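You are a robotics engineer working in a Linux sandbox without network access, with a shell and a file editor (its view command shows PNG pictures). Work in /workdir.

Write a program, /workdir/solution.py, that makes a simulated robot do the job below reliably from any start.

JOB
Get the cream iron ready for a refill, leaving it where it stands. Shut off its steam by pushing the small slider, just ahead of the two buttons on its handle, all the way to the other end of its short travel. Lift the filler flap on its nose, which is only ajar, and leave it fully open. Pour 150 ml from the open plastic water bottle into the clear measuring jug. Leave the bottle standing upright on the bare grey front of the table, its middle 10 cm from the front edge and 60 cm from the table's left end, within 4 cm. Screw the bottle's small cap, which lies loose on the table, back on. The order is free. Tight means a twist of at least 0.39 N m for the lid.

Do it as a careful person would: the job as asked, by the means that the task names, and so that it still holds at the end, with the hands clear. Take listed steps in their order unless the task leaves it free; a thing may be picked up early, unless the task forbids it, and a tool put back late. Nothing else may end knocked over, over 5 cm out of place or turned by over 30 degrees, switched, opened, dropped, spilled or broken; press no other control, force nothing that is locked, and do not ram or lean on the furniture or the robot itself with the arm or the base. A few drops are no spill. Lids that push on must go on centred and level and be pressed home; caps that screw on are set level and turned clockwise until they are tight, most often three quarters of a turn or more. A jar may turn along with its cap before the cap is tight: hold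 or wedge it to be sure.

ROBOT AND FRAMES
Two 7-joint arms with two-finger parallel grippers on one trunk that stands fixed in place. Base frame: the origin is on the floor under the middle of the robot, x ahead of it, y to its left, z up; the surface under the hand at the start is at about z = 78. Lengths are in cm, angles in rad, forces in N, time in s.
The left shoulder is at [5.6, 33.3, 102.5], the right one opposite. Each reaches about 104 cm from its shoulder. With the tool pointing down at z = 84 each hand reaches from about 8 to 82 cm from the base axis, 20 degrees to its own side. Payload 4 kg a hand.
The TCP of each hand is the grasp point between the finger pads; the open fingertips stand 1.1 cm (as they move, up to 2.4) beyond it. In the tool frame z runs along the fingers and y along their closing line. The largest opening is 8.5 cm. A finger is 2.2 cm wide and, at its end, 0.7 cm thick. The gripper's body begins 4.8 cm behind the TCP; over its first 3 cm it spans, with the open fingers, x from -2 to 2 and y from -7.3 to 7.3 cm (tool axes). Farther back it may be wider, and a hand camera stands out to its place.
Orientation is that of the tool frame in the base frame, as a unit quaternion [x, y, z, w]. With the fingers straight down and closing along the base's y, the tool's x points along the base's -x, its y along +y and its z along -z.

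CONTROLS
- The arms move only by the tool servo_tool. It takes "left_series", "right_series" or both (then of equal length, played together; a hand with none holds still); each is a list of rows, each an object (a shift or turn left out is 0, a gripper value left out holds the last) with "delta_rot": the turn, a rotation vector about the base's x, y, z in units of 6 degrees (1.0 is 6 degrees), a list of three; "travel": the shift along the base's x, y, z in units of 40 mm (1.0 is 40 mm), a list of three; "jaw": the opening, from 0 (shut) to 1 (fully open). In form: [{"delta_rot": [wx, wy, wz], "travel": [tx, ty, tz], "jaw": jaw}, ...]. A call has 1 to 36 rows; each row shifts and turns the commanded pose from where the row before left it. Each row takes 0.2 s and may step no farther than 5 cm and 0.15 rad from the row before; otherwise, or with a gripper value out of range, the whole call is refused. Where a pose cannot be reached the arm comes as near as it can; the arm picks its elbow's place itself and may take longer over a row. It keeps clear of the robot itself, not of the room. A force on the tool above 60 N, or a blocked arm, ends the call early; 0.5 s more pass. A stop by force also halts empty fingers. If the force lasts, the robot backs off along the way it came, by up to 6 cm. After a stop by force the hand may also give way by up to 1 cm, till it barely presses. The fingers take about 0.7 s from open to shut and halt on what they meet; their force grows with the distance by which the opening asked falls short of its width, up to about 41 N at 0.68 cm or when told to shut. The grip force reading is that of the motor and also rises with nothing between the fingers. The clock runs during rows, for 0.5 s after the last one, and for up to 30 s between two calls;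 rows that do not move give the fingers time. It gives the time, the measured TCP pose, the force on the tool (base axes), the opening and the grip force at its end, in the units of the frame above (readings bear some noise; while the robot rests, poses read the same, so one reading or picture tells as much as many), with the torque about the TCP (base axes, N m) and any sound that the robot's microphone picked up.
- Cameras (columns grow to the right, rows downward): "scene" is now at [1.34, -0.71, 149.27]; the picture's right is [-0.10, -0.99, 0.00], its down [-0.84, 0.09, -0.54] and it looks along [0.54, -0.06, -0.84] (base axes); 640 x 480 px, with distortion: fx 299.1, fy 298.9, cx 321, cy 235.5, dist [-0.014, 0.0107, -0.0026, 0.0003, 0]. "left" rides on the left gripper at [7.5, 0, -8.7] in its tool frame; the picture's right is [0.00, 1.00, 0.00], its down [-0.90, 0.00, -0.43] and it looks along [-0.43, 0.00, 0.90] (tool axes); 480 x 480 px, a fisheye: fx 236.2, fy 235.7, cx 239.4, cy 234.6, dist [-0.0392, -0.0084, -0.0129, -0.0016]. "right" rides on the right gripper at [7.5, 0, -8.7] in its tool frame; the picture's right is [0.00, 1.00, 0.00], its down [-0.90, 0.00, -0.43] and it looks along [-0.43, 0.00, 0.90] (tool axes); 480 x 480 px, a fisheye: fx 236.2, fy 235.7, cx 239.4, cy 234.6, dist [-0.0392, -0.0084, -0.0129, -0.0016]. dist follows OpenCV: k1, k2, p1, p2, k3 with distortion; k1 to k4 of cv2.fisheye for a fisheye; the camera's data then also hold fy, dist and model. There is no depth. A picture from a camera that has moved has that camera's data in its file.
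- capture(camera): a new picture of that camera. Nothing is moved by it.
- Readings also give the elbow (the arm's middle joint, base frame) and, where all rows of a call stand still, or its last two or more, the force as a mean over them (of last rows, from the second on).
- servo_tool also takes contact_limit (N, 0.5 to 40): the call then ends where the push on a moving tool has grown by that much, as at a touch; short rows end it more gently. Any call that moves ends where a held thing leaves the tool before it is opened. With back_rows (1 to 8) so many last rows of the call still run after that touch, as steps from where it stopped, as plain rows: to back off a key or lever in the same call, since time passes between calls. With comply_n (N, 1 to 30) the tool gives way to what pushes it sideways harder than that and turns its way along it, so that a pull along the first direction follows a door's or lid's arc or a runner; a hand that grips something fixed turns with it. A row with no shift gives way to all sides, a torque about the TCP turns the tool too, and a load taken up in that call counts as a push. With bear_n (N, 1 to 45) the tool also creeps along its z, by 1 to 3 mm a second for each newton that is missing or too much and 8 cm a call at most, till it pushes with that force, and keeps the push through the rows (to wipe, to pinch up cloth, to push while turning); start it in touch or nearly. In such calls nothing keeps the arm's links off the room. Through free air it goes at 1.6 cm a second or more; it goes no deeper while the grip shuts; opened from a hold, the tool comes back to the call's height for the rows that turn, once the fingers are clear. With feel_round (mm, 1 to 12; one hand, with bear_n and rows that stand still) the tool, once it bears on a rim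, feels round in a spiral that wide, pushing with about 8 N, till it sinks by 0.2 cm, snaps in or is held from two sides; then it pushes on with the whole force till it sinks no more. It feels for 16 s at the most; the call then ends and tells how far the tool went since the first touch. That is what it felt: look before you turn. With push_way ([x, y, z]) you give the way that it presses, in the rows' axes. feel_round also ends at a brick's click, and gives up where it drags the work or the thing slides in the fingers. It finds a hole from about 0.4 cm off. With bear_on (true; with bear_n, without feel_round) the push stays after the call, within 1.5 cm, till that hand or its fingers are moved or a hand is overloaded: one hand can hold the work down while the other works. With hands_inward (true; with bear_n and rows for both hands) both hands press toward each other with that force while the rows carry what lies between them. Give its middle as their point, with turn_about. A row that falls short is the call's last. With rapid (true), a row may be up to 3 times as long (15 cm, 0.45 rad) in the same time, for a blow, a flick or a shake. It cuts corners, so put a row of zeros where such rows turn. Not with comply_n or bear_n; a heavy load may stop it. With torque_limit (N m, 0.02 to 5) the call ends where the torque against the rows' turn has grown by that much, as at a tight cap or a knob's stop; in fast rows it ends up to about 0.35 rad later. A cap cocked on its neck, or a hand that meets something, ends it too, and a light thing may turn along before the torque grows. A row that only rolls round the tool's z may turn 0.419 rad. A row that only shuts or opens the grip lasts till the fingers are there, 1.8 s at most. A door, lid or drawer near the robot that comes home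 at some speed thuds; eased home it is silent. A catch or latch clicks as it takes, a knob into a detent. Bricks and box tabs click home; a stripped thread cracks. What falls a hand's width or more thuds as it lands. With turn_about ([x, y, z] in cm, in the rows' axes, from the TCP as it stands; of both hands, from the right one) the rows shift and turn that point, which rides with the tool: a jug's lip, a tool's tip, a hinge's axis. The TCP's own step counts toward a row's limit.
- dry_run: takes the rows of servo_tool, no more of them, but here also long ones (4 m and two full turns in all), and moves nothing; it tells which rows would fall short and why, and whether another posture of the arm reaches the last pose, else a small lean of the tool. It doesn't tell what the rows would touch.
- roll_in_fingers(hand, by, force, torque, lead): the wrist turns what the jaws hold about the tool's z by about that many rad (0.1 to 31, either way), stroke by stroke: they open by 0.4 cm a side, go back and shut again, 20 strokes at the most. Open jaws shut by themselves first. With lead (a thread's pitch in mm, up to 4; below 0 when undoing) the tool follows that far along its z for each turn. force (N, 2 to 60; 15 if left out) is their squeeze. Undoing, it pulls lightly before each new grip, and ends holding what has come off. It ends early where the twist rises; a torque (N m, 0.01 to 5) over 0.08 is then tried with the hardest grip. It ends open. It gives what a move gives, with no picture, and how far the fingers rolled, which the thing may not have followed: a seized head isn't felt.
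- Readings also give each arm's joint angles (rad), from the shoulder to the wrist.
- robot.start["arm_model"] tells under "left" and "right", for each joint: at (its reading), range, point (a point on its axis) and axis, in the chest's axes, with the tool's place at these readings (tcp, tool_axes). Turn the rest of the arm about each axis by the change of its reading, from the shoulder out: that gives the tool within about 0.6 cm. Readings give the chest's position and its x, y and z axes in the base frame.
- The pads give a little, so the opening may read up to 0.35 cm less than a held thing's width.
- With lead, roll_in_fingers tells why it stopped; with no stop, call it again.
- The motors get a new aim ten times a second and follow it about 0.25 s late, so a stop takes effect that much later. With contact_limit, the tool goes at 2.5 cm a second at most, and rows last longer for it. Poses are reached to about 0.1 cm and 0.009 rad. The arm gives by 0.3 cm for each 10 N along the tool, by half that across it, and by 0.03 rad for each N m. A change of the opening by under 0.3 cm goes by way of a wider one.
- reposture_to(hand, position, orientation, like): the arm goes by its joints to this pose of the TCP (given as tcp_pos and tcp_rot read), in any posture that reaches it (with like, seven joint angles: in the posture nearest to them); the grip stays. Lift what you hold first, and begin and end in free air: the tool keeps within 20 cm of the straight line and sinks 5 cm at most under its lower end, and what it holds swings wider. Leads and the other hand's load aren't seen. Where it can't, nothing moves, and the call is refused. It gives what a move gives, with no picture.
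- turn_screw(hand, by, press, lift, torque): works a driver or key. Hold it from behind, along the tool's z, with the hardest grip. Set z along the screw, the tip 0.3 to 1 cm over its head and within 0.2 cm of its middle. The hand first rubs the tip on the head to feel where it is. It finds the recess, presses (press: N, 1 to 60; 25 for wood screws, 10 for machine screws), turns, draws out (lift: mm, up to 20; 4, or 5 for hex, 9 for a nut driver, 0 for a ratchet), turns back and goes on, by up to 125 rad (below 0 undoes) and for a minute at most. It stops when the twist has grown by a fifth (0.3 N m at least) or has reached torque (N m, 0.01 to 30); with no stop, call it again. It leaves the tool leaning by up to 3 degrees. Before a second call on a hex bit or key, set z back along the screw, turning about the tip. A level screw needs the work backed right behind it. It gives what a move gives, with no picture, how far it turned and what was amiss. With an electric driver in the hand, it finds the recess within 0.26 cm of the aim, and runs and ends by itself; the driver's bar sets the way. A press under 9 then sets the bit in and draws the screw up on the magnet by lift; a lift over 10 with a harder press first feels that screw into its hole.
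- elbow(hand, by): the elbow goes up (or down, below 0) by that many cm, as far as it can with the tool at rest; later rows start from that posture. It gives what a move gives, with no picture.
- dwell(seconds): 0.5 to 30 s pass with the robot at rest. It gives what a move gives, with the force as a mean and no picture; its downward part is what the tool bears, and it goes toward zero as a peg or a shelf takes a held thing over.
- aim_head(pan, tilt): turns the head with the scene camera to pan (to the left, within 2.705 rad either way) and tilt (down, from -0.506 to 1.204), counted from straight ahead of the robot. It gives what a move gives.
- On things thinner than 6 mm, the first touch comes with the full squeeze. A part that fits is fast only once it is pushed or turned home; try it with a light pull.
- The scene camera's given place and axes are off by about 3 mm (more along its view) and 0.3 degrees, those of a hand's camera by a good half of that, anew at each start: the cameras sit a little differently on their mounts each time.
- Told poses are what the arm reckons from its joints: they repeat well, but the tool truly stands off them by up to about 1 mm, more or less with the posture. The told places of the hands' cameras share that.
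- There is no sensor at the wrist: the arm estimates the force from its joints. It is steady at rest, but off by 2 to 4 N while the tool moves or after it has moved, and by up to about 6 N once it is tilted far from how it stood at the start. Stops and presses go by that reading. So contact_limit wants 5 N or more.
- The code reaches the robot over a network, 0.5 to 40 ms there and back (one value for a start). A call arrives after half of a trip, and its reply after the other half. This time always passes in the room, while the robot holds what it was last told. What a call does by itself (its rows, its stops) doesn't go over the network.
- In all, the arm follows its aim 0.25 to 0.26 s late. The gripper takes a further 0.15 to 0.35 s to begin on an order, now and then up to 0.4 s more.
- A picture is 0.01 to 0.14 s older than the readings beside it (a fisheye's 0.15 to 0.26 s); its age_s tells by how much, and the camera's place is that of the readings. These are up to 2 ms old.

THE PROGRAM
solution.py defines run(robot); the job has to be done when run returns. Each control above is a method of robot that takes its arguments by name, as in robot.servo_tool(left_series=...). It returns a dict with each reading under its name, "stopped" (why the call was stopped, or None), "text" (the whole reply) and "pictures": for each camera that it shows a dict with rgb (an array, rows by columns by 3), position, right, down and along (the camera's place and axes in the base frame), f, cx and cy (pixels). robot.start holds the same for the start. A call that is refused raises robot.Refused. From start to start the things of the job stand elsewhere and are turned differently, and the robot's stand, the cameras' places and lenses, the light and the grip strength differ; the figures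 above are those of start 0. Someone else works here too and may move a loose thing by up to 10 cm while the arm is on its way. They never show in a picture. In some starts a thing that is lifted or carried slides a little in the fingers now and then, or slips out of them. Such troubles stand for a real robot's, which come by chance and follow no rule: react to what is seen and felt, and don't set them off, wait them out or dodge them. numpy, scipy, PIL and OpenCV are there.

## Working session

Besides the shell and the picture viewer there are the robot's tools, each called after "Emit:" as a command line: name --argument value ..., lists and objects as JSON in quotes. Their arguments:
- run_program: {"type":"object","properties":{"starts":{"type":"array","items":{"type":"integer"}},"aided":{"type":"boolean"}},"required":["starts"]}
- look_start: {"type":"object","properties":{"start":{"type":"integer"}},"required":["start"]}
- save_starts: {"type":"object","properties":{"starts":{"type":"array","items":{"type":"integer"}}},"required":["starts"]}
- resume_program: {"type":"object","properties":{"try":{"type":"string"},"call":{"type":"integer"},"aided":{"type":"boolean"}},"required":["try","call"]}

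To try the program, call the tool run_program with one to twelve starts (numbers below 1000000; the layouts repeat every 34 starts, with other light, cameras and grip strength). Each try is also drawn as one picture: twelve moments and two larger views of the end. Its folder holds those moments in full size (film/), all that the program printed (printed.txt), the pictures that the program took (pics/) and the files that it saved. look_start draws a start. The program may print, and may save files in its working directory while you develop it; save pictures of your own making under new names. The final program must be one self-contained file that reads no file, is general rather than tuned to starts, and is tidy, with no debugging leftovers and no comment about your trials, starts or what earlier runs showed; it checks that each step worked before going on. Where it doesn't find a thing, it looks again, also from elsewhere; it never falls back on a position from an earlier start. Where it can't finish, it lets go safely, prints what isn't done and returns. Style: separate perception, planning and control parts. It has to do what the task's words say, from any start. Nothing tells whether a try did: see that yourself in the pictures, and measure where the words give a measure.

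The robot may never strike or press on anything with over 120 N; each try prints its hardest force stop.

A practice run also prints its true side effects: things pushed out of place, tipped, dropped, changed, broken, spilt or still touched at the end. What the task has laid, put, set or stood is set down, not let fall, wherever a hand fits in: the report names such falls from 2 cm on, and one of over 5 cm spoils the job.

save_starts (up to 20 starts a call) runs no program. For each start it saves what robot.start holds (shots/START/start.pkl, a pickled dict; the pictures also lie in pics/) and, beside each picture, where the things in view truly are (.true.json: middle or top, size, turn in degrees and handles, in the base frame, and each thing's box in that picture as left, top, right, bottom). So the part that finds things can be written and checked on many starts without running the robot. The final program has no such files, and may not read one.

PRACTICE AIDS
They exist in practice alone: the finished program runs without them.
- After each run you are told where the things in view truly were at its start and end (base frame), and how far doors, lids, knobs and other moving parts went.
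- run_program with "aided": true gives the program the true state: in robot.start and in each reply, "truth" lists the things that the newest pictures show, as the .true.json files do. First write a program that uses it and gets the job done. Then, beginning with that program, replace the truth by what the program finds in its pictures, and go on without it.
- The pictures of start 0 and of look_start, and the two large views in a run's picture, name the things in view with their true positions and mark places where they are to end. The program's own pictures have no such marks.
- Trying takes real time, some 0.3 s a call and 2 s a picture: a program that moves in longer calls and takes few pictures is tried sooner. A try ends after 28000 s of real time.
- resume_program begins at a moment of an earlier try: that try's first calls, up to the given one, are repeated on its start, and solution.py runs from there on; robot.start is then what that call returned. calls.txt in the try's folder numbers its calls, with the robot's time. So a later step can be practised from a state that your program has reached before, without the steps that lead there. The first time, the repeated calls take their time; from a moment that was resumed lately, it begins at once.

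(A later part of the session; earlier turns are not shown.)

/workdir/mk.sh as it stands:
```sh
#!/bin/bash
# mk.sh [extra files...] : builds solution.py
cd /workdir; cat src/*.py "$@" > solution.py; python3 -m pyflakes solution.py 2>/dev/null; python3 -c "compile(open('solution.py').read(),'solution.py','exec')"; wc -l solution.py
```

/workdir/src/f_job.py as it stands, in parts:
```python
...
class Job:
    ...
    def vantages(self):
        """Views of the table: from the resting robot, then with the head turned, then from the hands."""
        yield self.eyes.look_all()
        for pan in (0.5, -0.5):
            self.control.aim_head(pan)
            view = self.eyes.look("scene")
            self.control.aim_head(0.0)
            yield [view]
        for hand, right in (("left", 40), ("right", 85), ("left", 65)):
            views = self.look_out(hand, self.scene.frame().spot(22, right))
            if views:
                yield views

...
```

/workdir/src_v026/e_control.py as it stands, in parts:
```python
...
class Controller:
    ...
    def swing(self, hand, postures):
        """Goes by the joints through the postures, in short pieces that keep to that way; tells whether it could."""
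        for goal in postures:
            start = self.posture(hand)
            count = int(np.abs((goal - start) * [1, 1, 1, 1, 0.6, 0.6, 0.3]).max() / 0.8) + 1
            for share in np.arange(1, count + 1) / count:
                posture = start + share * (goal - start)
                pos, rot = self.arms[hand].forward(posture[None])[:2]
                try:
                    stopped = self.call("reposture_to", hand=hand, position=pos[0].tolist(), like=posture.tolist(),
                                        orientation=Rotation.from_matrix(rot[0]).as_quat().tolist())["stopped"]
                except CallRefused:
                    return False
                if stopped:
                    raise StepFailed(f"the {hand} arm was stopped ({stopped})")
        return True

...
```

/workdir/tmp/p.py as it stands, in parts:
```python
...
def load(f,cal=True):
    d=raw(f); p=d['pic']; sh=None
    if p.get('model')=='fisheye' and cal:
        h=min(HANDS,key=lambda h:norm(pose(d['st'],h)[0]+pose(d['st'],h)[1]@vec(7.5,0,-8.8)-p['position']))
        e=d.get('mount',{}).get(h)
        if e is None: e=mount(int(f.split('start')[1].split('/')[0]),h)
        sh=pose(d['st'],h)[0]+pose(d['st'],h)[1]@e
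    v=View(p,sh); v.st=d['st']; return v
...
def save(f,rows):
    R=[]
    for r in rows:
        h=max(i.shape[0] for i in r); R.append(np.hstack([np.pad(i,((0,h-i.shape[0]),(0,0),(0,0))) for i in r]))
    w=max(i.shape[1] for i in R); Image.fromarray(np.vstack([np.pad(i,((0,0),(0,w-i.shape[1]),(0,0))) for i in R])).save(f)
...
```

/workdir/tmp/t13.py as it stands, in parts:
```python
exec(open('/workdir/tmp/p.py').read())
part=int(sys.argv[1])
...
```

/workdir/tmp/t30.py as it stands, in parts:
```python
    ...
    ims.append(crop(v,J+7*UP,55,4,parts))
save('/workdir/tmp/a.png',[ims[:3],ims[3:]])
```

```bash
cd /workdir && ./mk.sh && python3 tmp/lint.py | head -20; awk 'length>120' solution.py | wc -l; grep -n -i -E "dev only|start [0-9]|trial|run [0-9]|debug|truth|pickle|open\(" solution.py; cp solution.py tmp/solution_v027.py; rm -rf src_v027; cp -r src src_v027
```

```text
2005 solution.py
undefined side top
undefined y top
undefined z top
undefined t top
unused score peak 249
unused feet lambda 514
unused body rate 586
unused around rate 586
unused outline rate 601
unused side spheres 692
unused heading carry_legs 1122
unused edge flap_legs 1229
unused chest __init__ 1256
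unused pos creep 1312
unused rot creep 1312
unused route take_bottle 1642
Controller set()
Mover set()
Eyes set()
Scene set()
0
```

Emit:
run_program --starts '[224,225,226,227,228,229,230,231,232,233,234,245]'

```text
start 224: the program ran to its end; ended at 414 s after 261 calls; force stops 0; side effects: none; picture: runs/027_start224/film.png
truly, at the start (base frame, cm): iron's steam slider middle [75.1, 7.0, 91.5], slid to 0.8 (shut 0.0, open 0.8); iron's filler flap middle [79.1, 8.9, 88.7], turned to 20.0 degrees (shut 0.0, open 100.0); water bottle middle [48.0, 4.6, 88.6], turned -165.0 degrees; measuring jug middle [42.4, -17.3, 85.2], turned 119.0 degrees; bare front of the table top [37.0, -1.0, 78.0], turned -90.0 degrees; lid middle [34.0, 27.0, 78.6], turned -90.0 degrees
truly, at the end (base frame, cm): iron's steam slider middle [75.9, 7.4, 91.2], slid to -0.0 (shut 0.0, open 0.8); iron's filler flap middle [78.6, 8.7, 92.2], turned to 100.0 degrees (shut 0.0, open 100.0); water bottle middle [31.0, 5.7, 88.6], turned 163.0 degrees; measuring jug middle [42.4, -17.3, 85.2], turned 119.0 degrees; bare front of the table top [37.0, -1.0, 78.0], turned -90.0 degrees; lid middle [31.0, 5.7, 99.0], turned 0.0 degrees
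truly, parts that move: iron's steam slider slides from 0 (shut) to 8 (open) mm: 8 at the start, -0 to 8 on the way, -0 at the end; iron's filler flap turns from 0 (shut) to 100 (open) degrees: 20 at the start, 19.7 to 100 on the way, 100 at the end; iron's steam burst button slides from 0 (shut) to 3 (open) mm: -0 at the start, -0 to -0 on the way, -0 at the end; iron's spray button slides from 0 (shut) to 3 (open) mm: -0 at the start, -0 to -0 on the way, -0 at the end; iron's heat dial turns from 0 (shut) to 270 (open) degrees: 0 at the start, 0 to 0 on the way, 0 at the end
Poured about 154 ml.
The job is done.

start 225: the program ran to its end; ended at 521 s after 340 calls; force stops 0; side effects: none; picture: runs/027_start225/film.png
truly, at the start (base frame, cm): iron's filler flap middle [84.1, 3.9, 88.7], turned to 20.0 degrees (shut 0.0, open 100.0); water bottle middle [46.6, 27.1, 88.6], turned -4.0 degrees; measuring jug middle [43.3, -22.9, 85.2], turned -160.0 degrees; bare front of the table top [42.0, -6.0, 78.0], turned -90.0 degrees; lid middle [39.0, 22.0, 78.6], turned -90.0 degrees
truly, at the end (base frame, cm): iron's steam slider middle [80.9, 2.4, 91.2], slid to -0.0 (shut 0.0, open 0.8); iron's filler flap middle [83.6, 3.7, 92.2], turned to 100.0 degrees (shut 0.0, open 100.0); water bottle middle [36.7, 0.1, 88.6], turned -67.0 degrees; measuring jug middle [43.3, -22.9, 85.2], turned -160.0 degrees; bare front of the table top [42.0, -6.0, 78.0], turned -90.0 degrees
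truly, parts that move: iron's filler flap turns from 0 (shut) to 100 (open) degrees: 20 at the start, 19.8 to 100 on the way, 100 at the end; iron's steam slider slides from 0 (shut) to 8 (open) mm: 8 at the start, -0 to 8 on the way, -0 at the end; iron's heat dial turns from 0 (shut) to 270 (open) degrees: 0 at the start, 0 to 0 on the way, 0 at the end; iron's steam burst button slides from 0 (shut) to 3 (open) mm: -0 at the start, -0 to -0 on the way, -0 at the end; iron's spray button slides from 0 (shut) to 3 (open) mm: -0 at the start, -0 to -0 on the way, -0 at the end
While pouring the water: the bottle has slid in the fingers.
While pouring the water: the bottle has slid in the fingers.
While pouring the water: the bottle has slid in the fingers.
Poured about 149 ml.
The job is done.

start 226: the program ran to its end; ended at 443 s after 305 calls; force stops 0; side effects: none; picture: runs/027_start226/film.png
truly, at the start (base frame, cm): iron's steam slider middle [80.1, 7.0, 91.5], slid to 0.8 (shut 0.0, open 0.8); iron's filler flap middle [84.1, 8.9, 88.7], turned to 20.0 degrees (shut 0.0, open 100.0); water bottle middle [51.7, 35.5, 88.6], turned 50.0 degrees; measuring jug middle [47.6, -33.9, 85.2], turned -177.0 degrees; bare front of the table top [42.0, -1.0, 78.0], turned -90.0 degrees; lid middle [39.0, 27.0, 78.6], turned -90.0 degrees
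truly, at the end (base frame, cm): iron's steam slider middle [80.9, 7.4, 91.2], slid to -0.0 (shut 0.0, open 0.8); iron's filler flap middle [83.7, 8.7, 92.2], turned to 100.0 degrees (shut 0.0, open 100.0); water bottle middle [37.0, 4.4, 88.6], turned -77.0 degrees; measuring jug middle [47.6, -33.9, 85.2], turned -177.0 degrees; bare front of the table top [42.0, -1.0, 78.0], turned -90.0 degrees; lid middle [37.0, 4.4, 99.0], turned 1.0 degrees
truly, parts that move: iron's steam slider slides from 0 (shut) to 8 (open) mm: 8 at the start, -0 to 8 on the way, -0 at the end; iron's filler flap turns from 0 (shut) to 100 (open) degrees: 20 at the start, 19.7 to 100 on the way, 100 at the end; iron's steam burst button slides from 0 (shut) to 3 (open) mm: -0 at the start, -0 to -0 on the way, -0 at the end; iron's spray button slides from 0 (shut) to 3 (open) mm: -0 at the start, -0 to -0 on the way, -0 at the end; iron's heat dial turns from 0 (shut) to 270 (open) degrees: 0 at the start, 0 to 0 on the way, 0 at the end
Poured about 154 ml.
The job is done.

start 227: the program ran to its end; ended at 408 s after 280 calls; force stops 0; side effects: none; picture: runs/027_start227/film.png
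truly, at the start (base frame, cm): iron's filler flap middle [84.1, -1.1, 88.7], turned to 20.0 degrees (shut 0.0, open 100.0); water bottle middle [47.1, 1.5, 88.6], turned -146.0 degrees; measuring jug middle [34.6, -27.2, 85.2], turned 99.0 degrees; bare front of the table top [42.0, -11.0, 78.0], turned -90.0 degrees; lid middle [39.0, 17.0, 78.6], turned -90.0 degrees; iron's heat dial middle [72.7, -6.5, 85.3], turned to 0.0 degrees (shut 0.0, open 270.0); iron's steam burst button middle [76.8, -3.5, 91.7], slid to -0.0 (shut 0.0, open 0.3); iron's spray button middle [77.6, -5.3, 91.7], slid to -0.0 (shut 0.0, open 0.3)
truly, at the end (base frame, cm): iron's steam slider middle [80.9, -2.6, 91.2], slid to -0.0 (shut 0.0, open 0.8); iron's filler flap middle [83.7, -1.3, 92.2], turned to 100.0 degrees (shut 0.0, open 100.0); water bottle middle [36.5, -5.4, 88.6], turned -137.0 degrees; measuring jug middle [34.6, -27.2, 85.2], turned 99.0 degrees; bare front of the table top [42.0, -11.0, 78.0], turned -90.0 degrees; lid middle [36.5, -5.4, 99.0], turned 10.0 degrees
truly, parts that move: iron's filler flap turns from 0 (shut) to 100 (open) degrees: 20 at the start, 19.8 to 100 on the way, 100 at the end; iron's heat dial turns from 0 (shut) to 270 (open) degrees: 0 at the start, 0 to 0 on the way, 0 at the end; iron's steam burst button slides from 0 (shut) to 3 (open) mm: -0 at the start, -0 to -0 on the way, -0 at the end; iron's spray button slides from 0 (shut) to 3 (open) mm: -0 at the start, -0 to -0 on the way, -0 at the end; iron's steam slider slides from 0 (shut) to 8 (open) mm: 8 at the start, -0 to 8 on the way, -0 at the end
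Poured about 151 ml.
The job is done.

start 228: the program ran to its end; ended at 591 s after 373 calls; force stops 0; side effects: none; picture: runs/027_start228/film.png
truly, at the start (base frame, cm): iron's filler flap middle [84.1, 3.9, 88.7], turned to 20.0 degrees (shut 0.0, open 100.0); water bottle middle [40.5, 29.2, 88.6], turned 90.0 degrees; measuring jug middle [37.8, -31.7, 85.2], turned 3.0 degrees; bare front of the table top [42.0, -6.0, 78.0], turned -90.0 degrees; lid middle [39.0, 22.0, 78.6], turned -90.0 degrees
truly, at the end (base frame, cm): iron's steam slider middle [80.8, 2.3, 91.2], slid to -0.0 (shut 0.0, open 0.8); iron's filler flap middle [83.5, 3.6, 92.2], turned to 100.0 degrees (shut 0.0, open 100.0); water bottle middle [36.4, 0.8, 88.6], turned 69.0 degrees; measuring jug middle [37.8, -31.7, 85.2], turned 3.0 degrees; bare front of the table top [42.0, -6.0, 78.0], turned -90.0 degrees
truly, parts that move: iron's filler flap turns from 0 (shut) to 100 (open) degrees: 20 at the start, 19.7 to 100 on the way, 100 at the end; iron's steam slider slides from 0 (shut) to 8 (open) mm: 8 at the start, -0 to 8 on the way, -0 at the end; iron's heat dial turns from 0 (shut) to 270 (open) degrees: 0 at the start, 0 to 0 on the way, 0 at the end; iron's steam burst button slides from 0 (shut) to 3 (open) mm: -0 at the start, -0 to -0 on the way, -0 at the end; iron's spray button slides from 0 (shut) to 3 (open) mm: -0 at the start, -0 to -0 on the way, -0 at the end
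While pouring the water: the bottle has slid in the fingers.
While pouring the water: the bottle has slid in the fingers.
Poured about 149 ml.
The job is done.

start 229: the program ran to its end; ended at 390 s after 267 calls; force stops 0; side effects: none; picture: runs/027_start229/film.png
truly, at the start (base frame, cm): iron's filler flap middle [79.1, -1.1, 88.7], turned to 20.0 degrees (shut 0.0, open 100.0); water bottle middle [44.8, 13.9, 88.6], turned 30.0 degrees; measuring jug middle [34.6, -30.1, 85.2], turned -139.0 degrees; bare front of the table top [37.0, -11.0, 78.0], turned -90.0 degrees; lid middle [34.0, 17.0, 78.6], turned -90.0 degrees
truly, at the end (base frame, cm): iron's steam slider middle [75.8, -2.6, 91.2], slid to -0.0 (shut 0.0, open 0.8); iron's filler flap middle [78.6, -1.3, 92.2], turned to 100.0 degrees (shut 0.0, open 100.0); water bottle middle [31.5, -5.4, 88.6], turned 11.0 degrees; measuring jug middle [34.6, -30.1, 85.2], turned -139.0 degrees; bare front of the table top [37.0, -11.0, 78.0], turned -90.0 degrees; lid middle [31.5, -5.4, 99.0], turned 4.0 degrees
truly, parts that move: iron's filler flap turns from 0 (shut) to 100 (open) degrees: 20 at the start, 19.8 to 100 on the way, 100 at the end; iron's steam slider slides from 0 (shut) to 8 (open) mm: 8 at the start, -0 to 8 on the way, -0 at the end; iron's steam burst button slides from 0 (shut) to 3 (open) mm: -0 at the start, -0 to -0 on the way, -0 at the end; iron's spray button slides from 0 (shut) to 3 (open) mm: -0 at the start, -0 to -0 on the way, -0 at the end; iron's heat dial turns from 0 (shut) to 270 (open) degrees: 0 at the start, 0 to 0 on the way, 0 at the end
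Poured about 153 ml.
The job is done.

start 230: the program ran to its end; ended at 422 s after 309 calls; force stops 0; side effects: none; picture: runs/027_start230/film.png
truly, at the start (base frame, cm): iron's filler flap middle [84.1, -1.1, 88.7], turned to 20.0 degrees (shut 0.0, open 100.0); water bottle middle [47.4, 7.8, 88.6], turned 86.0 degrees; measuring jug middle [41.7, -48.5, 85.2], turned -41.0 degrees; bare front of the table top [42.0, -11.0, 78.0], turned -90.0 degrees; lid middle [39.0, 17.0, 78.6], turned -90.0 degrees
truly, at the end (base frame, cm): iron's steam slider middle [80.9, -2.7, 91.2], slid to -0.0 (shut 0.0, open 0.8); iron's filler flap middle [83.6, -1.4, 92.2], turned to 100.0 degrees (shut 0.0, open 100.0); water bottle middle [36.7, -5.6, 88.6], turned 86.0 degrees; measuring jug middle [41.7, -48.5, 85.2], turned -41.0 degrees; bare front of the table top [42.0, -11.0, 78.0], turned -90.0 degrees; lid middle [36.7, -5.6, 99.0], turned 7.0 degrees
truly, parts that move: iron's filler flap turns from 0 (shut) to 100 (open) degrees: 20 at the start, 19.7 to 100 on the way, 100 at the end; iron's steam slider slides from 0 (shut) to 8 (open) mm: 8 at the start, -0 to 8 on the way, -0 at the end; iron's steam burst button slides from 0 (shut) to 3 (open) mm: -0 at the start, -0 to -0 on the way, -0 at the end; iron's spray button slides from 0 (shut) to 3 (open) mm: -0 at the start, -0 to -0 on the way, -0 at the end; iron's heat dial turns from 0 (shut) to 270 (open) degrees: 0 at the start, 0 to 0 on the way, 0 at the end
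Poured about 149 ml.
The job is done.

start 231: the program ran to its end; ended at 401 s after 274 calls; force stops 0; side effects: none; picture: runs/027_start231/film.png
truly, at the start (base frame, cm): iron's filler flap middle [79.1, -1.1, 88.7], turned to 20.0 degrees (shut 0.0, open 100.0); water bottle middle [47.5, 25.2, 88.6], turned 127.0 degrees; measuring jug middle [36.2, -30.4, 85.2], turned 175.0 degrees; bare front of the table top [37.0, -11.0, 78.0], turned -90.0 degrees; lid middle [34.0, 17.0, 78.6], turned -90.0 degrees; iron's steam burst button middle [71.8, -3.5, 91.7], slid to -0.0 (shut 0.0, open 0.3); iron's heat dial middle [67.7, -6.5, 85.3], turned to 0.0 degrees (shut 0.0, open 270.0); iron's spray button middle [72.6, -5.3, 91.7], slid to -0.0 (shut 0.0, open 0.3); steam iron middle [70.0, -5.5, 85.1], turned 26.0 degrees
truly, at the end (base frame, cm): iron's steam slider middle [75.9, -2.6, 91.2], slid to -0.0 (shut 0.0, open 0.8); iron's filler flap middle [78.7, -1.3, 92.2], turned to 100.0 degrees (shut 0.0, open 100.0); water bottle middle [31.3, -5.3, 88.6], turned 69.0 degrees; measuring jug middle [36.2, -30.4, 85.2], turned 175.0 degrees; bare front of the table top [37.0, -11.0, 78.0], turned -90.0 degrees; lid middle [31.3, -5.3, 99.0], turned 0.0 degrees
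truly, parts that move: iron's filler flap turns from 0 (shut) to 100 (open) degrees: 20 at the start, 19.8 to 100 on the way, 100 at the end; iron's steam burst button slides from 0 (shut) to 3 (open) mm: -0 at the start, -0 to -0 on the way, -0 at the end; iron's heat dial turns from 0 (shut) to 270 (open) degrees: 0 at the start, 0 to 0 on the way, 0 at the end; iron's spray button slides from 0 (shut) to 3 (open) mm: -0 at the start, -0 to -0 on the way, -0 at the end; iron's steam slider slides from 0 (shut) to 8 (open) mm: 8 at the start, -0 to 8 on the way, -0 at the end
Poured about 149 ml.
The job is done.

start 232: the program ran to its end; ended at 396 s after 280 calls; force stops 0; side effects: none; picture: runs/027_start232/film.png
truly, at the start (base frame, cm): iron's steam slider middle [75.1, 2.0, 91.5], slid to 0.8 (shut 0.0, open 0.8); iron's filler flap middle [79.1, 3.9, 88.7], turned to 20.0 degrees (shut 0.0, open 100.0); water bottle middle [42.2, 30.2, 88.6], turned -122.0 degrees; measuring jug middle [34.1, -20.4, 85.2], turned -39.0 degrees; bare front of the table top [37.0, -6.0, 78.0], turned -90.0 degrees; lid middle [34.0, 22.0, 78.6], turned -90.0 degrees; iron's steam burst button middle [71.8, 1.5, 91.7], slid to -0.0 (shut 0.0, open 0.3)
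truly, at the end (base frame, cm): iron's steam slider middle [75.9, 2.4, 91.2], slid to -0.0 (shut 0.0, open 0.8); iron's filler flap middle [78.7, 3.8, 92.2], turned to 100.0 degrees (shut 0.0, open 100.0); water bottle middle [31.9, 0.7, 88.6], turned -170.0 degrees; measuring jug middle [34.1, -20.4, 85.2], turned -39.0 degrees; bare front of the table top [37.0, -6.0, 78.0], turned -90.0 degrees
truly, parts that move: iron's steam slider slides from 0 (shut) to 8 (open) mm: 8 at the start, -0 to 8 on the way, -0 at the end; iron's filler flap turns from 0 (shut) to 100 (open) degrees: 20 at the start, 19.6 to 100 on the way, 100 at the end; iron's steam burst button slides from 0 (shut) to 3 (open) mm: -0 at the start, -0 to -0 on the way, -0 at the end; iron's spray button slides from 0 (shut) to 3 (open) mm: -0 at the start, -0 to -0 on the way, -0 at the end; iron's heat dial turns from 0 (shut) to 270 (open) degrees: 0 at the start, 0 to 0 on the way, 0 at the end
Poured about 145 ml.
The job is done.

start 233: the program ran to its end; ended at 353 s after 241 calls; force stops 0; side effects: none; picture: runs/027_start233/film.png
truly, at the start (base frame, cm): iron's filler flap middle [84.1, 8.9, 88.7], turned to 20.0 degrees (shut 0.0, open 100.0); water bottle middle [52.9, 25.4, 88.6], turned -44.0 degrees; measuring jug middle [43.6, -11.8, 85.2], turned -98.0 degrees; bare front of the table top [42.0, -1.0, 78.0], turned -90.0 degrees; lid middle [39.0, 27.0, 78.6], turned -90.0 degrees
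truly, at the end (base frame, cm): iron's steam slider middle [80.8, 7.3, 91.2], slid to -0.0 (shut 0.0, open 0.8); iron's filler flap middle [83.6, 8.6, 92.2], turned to 100.0 degrees (shut 0.0, open 100.0); water bottle middle [36.6, 5.7, 88.6], turned -80.0 degrees; measuring jug middle [43.6, -11.8, 85.2], turned -98.0 degrees; bare front of the table top [42.0, -1.0, 78.0], turned -90.0 degrees; lid middle [36.6, 5.7, 99.0], turned 5.0 degrees
truly, parts that move: iron's filler flap turns from 0 (shut) to 100 (open) degrees: 20 at the start, 19.7 to 100 on the way, 100 at the end; iron's steam slider slides from 0 (shut) to 8 (open) mm: 8 at the start, -0 to 8 on the way, -0 at the end; iron's steam burst button slides from 0 (shut) to 3 (open) mm: -0 at the start, -0 to -0 on the way, -0 at the end; iron's heat dial turns from 0 (shut) to 270 (open) degrees: 0 at the start, 0 to 0 on the way, 0 at the end; iron's spray button slides from 0 (shut) to 3 (open) mm: -0 at the start, -0 to -0 on the way, -0 at the end
Poured about 151 ml.
The job is done.

start 234: the program ran to its end; ended at 436 s after 281 calls; force stops 0; side effects: none; picture: runs/027_start234/film.png
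truly, at the start (base frame, cm): iron's filler flap middle [79.1, 8.9, 88.7], turned to 20.0 degrees (shut 0.0, open 100.0); water bottle middle [25.5, 30.1, 88.6], turned -40.0 degrees; measuring jug middle [31.3, -27.4, 85.2], turned 23.0 degrees; bare front of the table top [37.0, -1.0, 78.0], turned -90.0 degrees; lid middle [34.0, 27.0, 78.6], turned -90.0 degrees; iron's heat dial middle [67.7, 3.5, 85.3], turned to 0.0 degrees (shut 0.0, open 270.0); iron's steam burst button middle [71.8, 6.5, 91.7], slid to -0.0 (shut 0.0, open 0.3); iron's spray button middle [72.6, 4.7, 91.7], slid to -0.0 (shut 0.0, open 0.3); steam iron middle [70.0, 4.5, 85.1], turned 26.0 degrees
truly, at the end (base frame, cm): iron's steam slider middle [75.9, 7.3, 91.2], slid to -0.0 (shut 0.0, open 0.8); iron's filler flap middle [78.6, 8.6, 92.2], turned to 100.0 degrees (shut 0.0, open 100.0); water bottle middle [31.4, 5.1, 88.6], turned -74.0 degrees; measuring jug middle [31.3, -27.4, 85.2], turned 23.0 degrees; bare front of the table top [37.0, -1.0, 78.0], turned -90.0 degrees; lid middle [31.4, 5.1, 99.0], turned -1.0 degrees
truly, parts that move: iron's filler flap turns from 0 (shut) to 100 (open) degrees: 20 at the start, 19.8 to 100 on the way, 100 at the end; iron's heat dial turns from 0 (shut) to 270 (open) degrees: 0 at the start, 0 to 0 on the way, 0 at the end; iron's steam burst button slides from 0 (shut) to 3 (open) mm: -0 at the start, -0 to -0 on the way, -0 at the end; iron's spray button slides from 0 (shut) to 3 (open) mm: -0 at the start, -0 to -0 on the way, -0 at the end; iron's steam slider slides from 0 (shut) to 8 (open) mm: 8 at the start, -0 to 8 on the way, -0 at the end
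Poured about 151 ml.
The job is done.

start 245: the program ran to its end; ended at 378 s after 277 calls; force stops 0; side effects: none; picture: runs/027_start245/film.png
truly, at the start (base frame, cm): iron's filler flap middle [79.1, 3.9, 88.7], turned to 20.0 degrees (shut 0.0, open 100.0); water bottle middle [29.1, 32.4, 88.6], turned -108.0 degrees; measuring jug middle [31.8, -22.5, 85.2], turned 126.0 degrees; bare front of the table top [37.0, -6.0, 78.0], turned -90.0 degrees; lid middle [34.0, 22.0, 78.6], turned -90.0 degrees; iron's steam burst button middle [71.8, 1.5, 91.7], slid to -0.0 (shut 0.0, open 0.3); iron's heat dial middle [67.7, -1.5, 85.3], turned to 0.0 degrees (shut 0.0, open 270.0); iron's spray button middle [72.6, -0.3, 91.7], slid to -0.0 (shut 0.0, open 0.3); steam iron middle [70.0, -0.5, 85.1], turned 26.0 degrees
truly, at the end (base frame, cm): iron's steam slider middle [75.8, 2.3, 91.2], slid to -0.0 (shut 0.0, open 0.8); iron's filler flap middle [78.6, 3.6, 92.2], turned to 100.0 degrees (shut 0.0, open 100.0); water bottle middle [32.2, 0.0, 88.6], turned -75.0 degrees; measuring jug middle [31.8, -22.5, 85.2], turned 126.0 degrees; bare front of the table top [37.0, -6.0, 78.0], turned -90.0 degrees
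truly, parts that move: iron's filler flap turns from 0 (shut) to 100 (open) degrees: 20 at the start, 19.8 to 100 on the way, 100 at the end; iron's steam burst button slides from 0 (shut) to 3 (open) mm: -0 at the start, -0 to -0 on the way, -0 at the end; iron's heat dial turns from 0 (shut) to 270 (open) degrees: 0 at the start, 0 to 0 on the way, 0 at the end; iron's spray button slides from 0 (shut) to 3 (open) mm: -0 at the start, -0 to -0 on the way, -0 at the end; iron's steam slider slides from 0 (shut) to 8 (open) mm: 8 at the start, -0 to 8 on the way, -0 at the end
Poured about 150 ml.
The job is done.
```

```bash
cd /workdir && OMP_NUM_THREADS=1 python3 tmp/endview.py 027; cat tmp/endview.py
```

```text
import sys,glob,json,re,numpy as np,cv2
exec(open('/workdir/solution.py').read().split('# ---- dev only')[0])
tiles=[]
for d in sorted(glob.glob(f'/workdir/runs/{sys.argv[1]}_start*')):
    calls=[l.split() for l in open(d+'/calls.txt')]
    n=max(int(c[0]) for c in calls if c[-1]=='roll_in_fingers')
    pics=sorted(glob.glob(d+'/pics/*.json'),key=lambda f:int(f.split('/')[-1].split('_')[0]))
    def load(f):
        j=json.load(open(f)); j['rgb']=cv2.imread(f[:-4]+'png')[...,::-1]; return View(j)
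    last=[load(f) for f in pics[-3:]]
    foot=find_bottle(last,(vec(35,2,0),(10,10)))
    side=[v for v in (load(f) for f in pics if 'scene' not in f) if abs(v.pos[2]-98.5)<2.5 and norm(flat(v.pos-foot))<26]
    v=side[-1]; right=unit(np.cross(foot-v.pos,UP))
    P=foot+np.linspace(-3,3,180)[None,:,None]*right+np.linspace(23.5,17.5,180)[:,None,None]*UP
    a=View.pick(v.rgb,v.project(P)).astype(np.uint8).copy()
    px=last[0].project(foot+12*UP).astype(int); b=cv2.resize(last[0].rgb[px[1]-45:px[1]+45,px[0]-30:px[0]+30],(120,180)).astype(np.uint8)
    cv2.putText(a,d[-3:],(3,16),0,0.6,(255,0,0),2); tiles.append(np.hstack([a,b]))
while len(tiles)%4: tiles.append(tiles[0]*0)
cv2.imwrite('/workdir/tmp/endview.png',np.vstack([np.hstack(tiles[i:i+4]) for i in range(0,len(tiles),4)])[...,::-1])
```

View /workdir/tmp/endview.png

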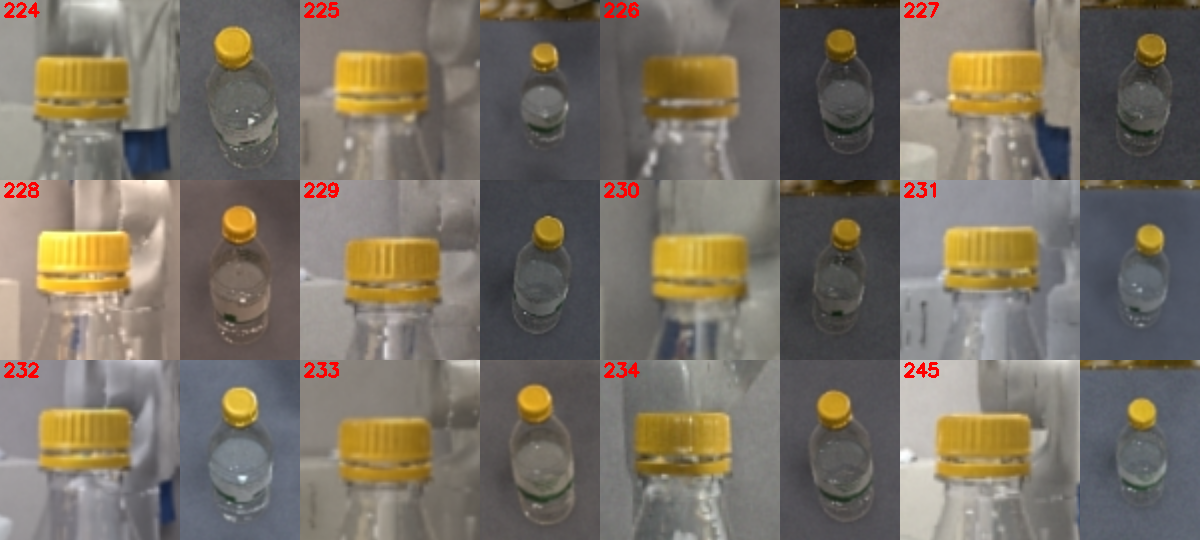

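```bash
cd /workdir && cat tmp/slides.py; for s in 225 228; do echo == $s; cat runs/027_start$s/printed.txt; awk '{printf "%s:%s ", $1, $NF}' runs/027_start$s/calls.txt | sed 's/servo_tool/S/g; s/capture/C/g; s/dwell/d/g; s/reposture_to/R/g; s/aim_head/H/g' | cut -c1-1500; echo; done; head -3 runs/027_start225/calls.txt; ls runs/027_start225/pics | head
```

```text
import re,sys,glob
import numpy as np
for d in sorted(sum([glob.glob(f'runs/{r}_start*') for r in sys.argv[1:]],[])):
    try: L=open(d+'/log.txt').read().split('\n')
    except: continue
    ev=[]; last=None; fault=False; caps=[]; tcp={}
    for i,l in enumerate(L):
        if 'FAULT slip' in l: fault=True
        if 'close_on_bottle' in l: last=None
        m=re.search(r'grip foot \[(.*)\] lean (\S+)',l)
        if m:
            f=np.array(m.group(1).split(),float)
            if last is not None and abs(f[2]-last[2])>0.25:
                who=[x for x in L[max(0,i-4):i] if 'held_bottle' in x]
                ev.append(f"{l[1:7].strip()}s dz={f[2]-last[2]:.2f}{'(inj)' if fault else ''} {who[-1].split('<')[2].split()[0] if who else ''}")
            last=f; fault=False
        m=re.search(r'servo_ (\w) \d+ \[([^\]]*)\] w (\S+)',l)
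        if m and 2.9<float(m.group(3))<3.4: cur=np.array(m.group(2).split(),float)
        m=re.search(r'find_raised_cap \[([^\]]*)\]',l)
        if m and 'held_cap' in L[i-1]: caps.append(np.round(np.array(m.group(1).split(),float)-cur,1).tolist())
    print(d[5:],ev,caps[:3])
== 225
While pouring the water: the bottle has slid in the fingers.
While pouring the water: the bottle has slid in the fingers.
While pouring the water: the bottle has slid in the fingers.
Poured about 149 ml.
The job is done.
1:H 2:d 3:C 4:C 5:C 6:R 7:R 8:d 9:C 10:C 11:C 12:R 13:R 14:R 15:R 16:R 17:d 18:C 19:S 20:d 21:C 22:S 23:d 24:C 25:S 26:d 27:C 28:S 29:d 30:C 31:S 32:S 33:S 34:R 35:H 36:d 37:C 38:C 39:C 40:R 41:d 42:C 43:S 44:d 45:C 46:S 47:d 48:C 49:S 50:d 51:C 52:S 53:d 54:C 55:C 56:S 57:S 58:S 59:S 60:S 61:S 62:R 63:H 64:d 65:C 66:C 67:C 68:R 69:d 70:C 71:S 72:d 73:C 74:S 75:d 76:C 77:S 78:d 79:C 80:S 81:d 82:C 83:C 84:S 85:S 86:S 87:S 88:S 89:R 90:H 91:d 92:C 93:C 94:C 95:R 96:d 97:C 98:S 99:d 100:C 101:S 102:d 103:C 104:S 105:d 106:C 107:S 108:d 109:C 110:d 111:C 112:d 113:C 114:C 115:C 116:C 117:S 118:d 119:C 120:S 121:d 122:C 123:S 124:d 125:C 126:S 127:d 128:C 129:S 130:d 131:C 132:S 133:d 134:C 135:S 136:d 137:C 138:S 139:d 140:C 141:S 142:d 143:C 144:C 145:C 146:C 147:S 148:d 149:C 150:S 151:d 152:C 153:S 154:d 155:C 156:S 157:d 158:C 159:S 160:d 161:C 162:S 163:d 164:C 165:S 166:d 167:C 168:S 169:d 170:C 171:S 172:d 173:C 174:C 175:C 176:C 177:S 178:d 179:C 180:C 181:C 182:C 183:S 184:S 185:d 186:S 187:d 188:S 189:d 190:C 191:d 192:C 193:S 194:d 195:C 196:C 197:C 198:C 199:S 200:S 201:d 202:S 203:d 204:S 205:S 206:d 207:C 208:d 209:C 210:C 211:S 212:d 213:C 214:S 215:d 216:C 217:S 218:d 219:C 220:S 221:d 222:C 223:S 224:d 225:C 226:S 227:d 228:C 229:S 230:S 231:S 232:S 233:S 234:d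 235:C 236:S 237:R 238:R 239:R 240:R 241:d 242:C 243:S 244:d 245:C 246:S 247:S 248:d 249:C 250:S 251:S 252:S 253:d 254:C 255:S 256:S 257:S 258:R 259:R 260:d 261:C 262:S 263:d 264:C 265:S 266:d 267:C 268:S 

== 228
While pouring the water: the bottle has slid in the fingers.
While pouring the water: the bottle has slid in the fingers.
Poured about 149 ml.
The job is done.
1:H 2:d 3:C 4:C 5:C 6:R 7:R 8:d 9:C 10:C 11:C 12:R 13:R 14:R 15:R 16:d 17:C 18:S 19:d 20:C 21:S 22:d 23:C 24:S 25:d 26:C 27:S 28:d 29:C 30:C 31:S 32:S 33:S 34:S 35:S 36:S 37:R 38:R 39:H 40:d 41:C 42:C 43:C 44:R 45:R 46:R 47:d 48:C 49:S 50:d 51:C 52:S 53:d 54:C 55:S 56:d 57:C 58:S 59:d 60:C 61:S 62:d 63:C 64:d 65:C 66:C 67:C 68:C 69:S 70:d 71:C 72:S 73:d 74:C 75:S 76:d 77:C 78:S 79:S 80:S 81:R 82:R 83:H 84:d 85:C 86:C 87:C 88:R 89:R 90:R 91:d 92:C 93:S 94:d 95:C 96:S 97:d 98:C 99:S 100:d 101:C 102:S 103:d 104:C 105:S 106:d 107:C 108:d 109:C 110:C 111:C 112:C 113:S 114:d 115:C 116:S 117:d 118:C 119:S 120:d 121:C 122:S 123:d 124:C 125:S 126:d 127:C 128:S 129:d 130:C 131:S 132:d 133:C 134:S 135:d 136:C 137:S 138:d 139:C 140:C 141:C 142:C 143:S 144:d 145:C 146:S 147:d 148:C 149:S 150:d 151:C 152:S 153:d 154:C 155:S 156:d 157:C 158:S 159:d 160:C 161:S 162:d 163:C 164:S 165:d 166:C 167:S 168:d 169:C 170:C 171:C 172:C 173:S 174:d 175:C 176:C 177:C 178:C 179:S 180:S 181:d 182:S 183:d 184:S 185:d 186:C 187:S 188:d 189:C 190:S 191:d 192:C 193:C 194:C 195:C 196:S 197:S 198:d 199:S 200:d 201:S 202:d 203:C 204:S 205:d 206:C 207:S 208:d 209:C 210:C 211:C 212:C 213:S 214:S 215:d 216:S 217:d 218:S 219:d 220:C 221:S 222:d 223:C 224:S 225:d 226:C 227:S 228:d 229:C 230:S 231:d 232:C 233:S 234:d 235:C 236:S 237:d 238:C 239:S 240:d 241:C 242:S 243:d 244:C 245:S 246:d 247:C 248:S 249:d 250:C 251:S 252:d 253:C 254:S 255:d 256:C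 257:S 258:d 259:C 260:S 261:d 262:C 263:S 264:S 265:S 266:S 267:S 268:d 

1 1.1 s aim_head
2 2.1 s dwell
3 2.2 s capture
000_left.json
000_left.png
000_right.json
000_right.png
000_scene.json
000_scene.png
003_scene.json
003_scene.png
004_left.json
004_left.png
```

```bash
cd /workdir && cat > tmp/t14.py <<'EOF'
exec(open('/workdir/tmp/p.py').read())
def L(s,n):
    f=glob.glob(f'/workdir/runs/027_start{s}/pics/{n:03d}_*.png')[0]; im=np.array(Image.open(f).convert('RGB')); im=cv2.resize(im,(300,300),interpolation=cv2.INTER_AREA)
    j=json.load(open(f[:-3]+'json')); cv2.putText(im,f'{s}:{n} z{j["position"][2]:.1f}',(3,16),0,0.6,(255,0,0),2); return im
save('/workdir/tmp/a.png',[[L(225,n) for n in (27,30,54,82,109)],[L(228,n) for n in (26,29,74,77,107)]])
EOF
python3 tmp/t14.py
```

```text
Traceback (most recent call last):
  File "/workdir/tmp/t14.py", line 5, in <module>
    save('/workdir/tmp/a.png',[[L(225,n) for n in (27,30,54,82,109)],[L(228,n) for n in (26,29,74,77,107)]])
                                ~^^^^^^^
  File "/workdir/tmp/t14.py", line 3, in L
    f=glob.glob(f'/workdir/runs/027_start{s}/pics/{n:03d}_*.png')[0]; im=np.array(Image.open(f).convert('RGB')); im=cv2.resize(im,(300,300),interpolation=cv2.INTER_AREA)
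      ~~~~~~~~~~~~~~~~~~~~~~~~~~~~~~~~~~~~~~~~~~~~~~~~~~~~~~~~~~~^^^
IndexError: list index out of range
```

View /workdir/tmp/a.png

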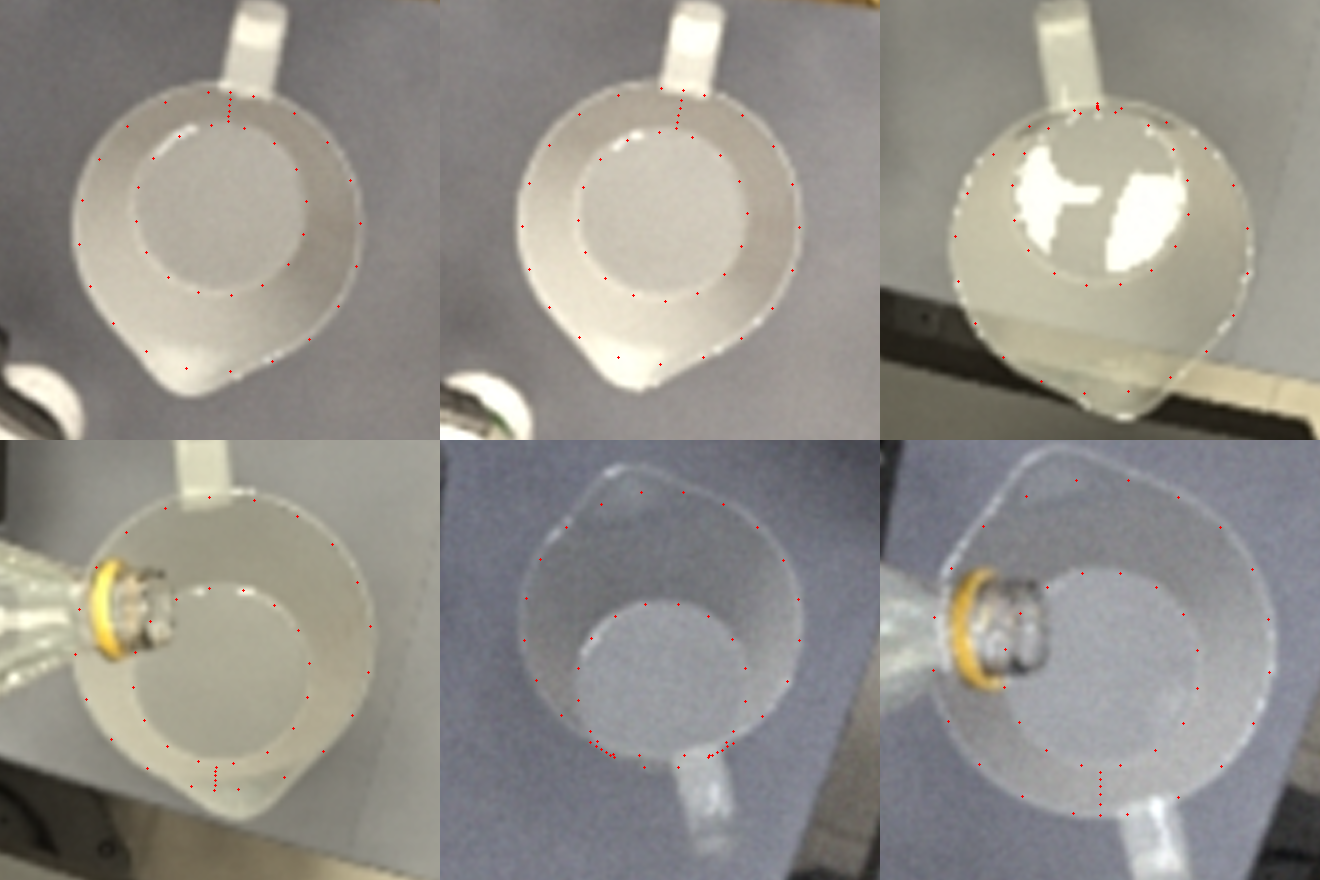

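```bash
cd /workdir && ls runs/027_start225/pics | grep png | head -45 | tr '\n' ' '; echo;  ls runs/027_start228/pics | grep png | head -45 | tr '\n' ' '; sed -n 20,36p runs/027_start225/calls.txt
```

```text
000_left.png 000_right.png 000_scene.png 003_scene.png 004_left.png 005_right.png 011_scene.png 012_left.png 013_right.png 023_left.png 027_left.png 030_left.png 034_left.png 037_left.png 047_scene.png 048_left.png 049_right.png 053_left.png 057_left.png 060_left.png 064_left.png 067_left.png 068_left.png 081_scene.png 082_left.png 083_right.png 087_left.png 090_left.png 094_left.png 097_left.png 100_left.png 101_left.png 112_scene.png 113_left.png 114_right.png 118_left.png 121_left.png 124_left.png 128_left.png 131_left.png 133_left.png 135_left.png 136_scene.png 137_left.png 138_right.png 
000_left.png 000_right.png 000_scene.png 003_scene.png 004_left.png 005_right.png 011_scene.png 012_left.png 013_right.png 021_left.png 025_left.png 029_left.png 032_left.png 036_left.png 037_left.png 051_scene.png 052_left.png 053_right.png 059_left.png 063_left.png 066_left.png 070_left.png 073_left.png 076_left.png 079_left.png 080_scene.png 081_left.png 082_right.png 085_left.png 089_left.png 092_left.png 101_scene.png 102_left.png 103_right.png 109_left.png 112_left.png 116_left.png 119_left.png 122_left.png 125_left.png 128_left.png 129_scene.png 130_left.png 131_right.png 134_left.png 20 43.7 s dwell
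21 43.7 s capture
22 46.7 s servo_tool
23 47.8 s dwell
24 47.8 s capture
25 49.6 s servo_tool
26 50.7 s dwell
27 50.7 s capture
28 52.9 s servo_tool
29 53.9 s dwell
30 53.9 s capture
31 55.6 s servo_tool
32 58.9 s servo_tool
33 63.2 s servo_tool
34 69.3 s reposture_to
35 70.3 s aim_head
36 71.4 s dwell
```

```bash
cd /workdir && sed -i 's/(27,30,54,82,109)/(34,37,67,100,131)/; s/(26,29,74,77,107)/(32,36,89,92,125)/' tmp/t14.py && python3 tmp/t14.py && echo ok
```

```text
ok
```

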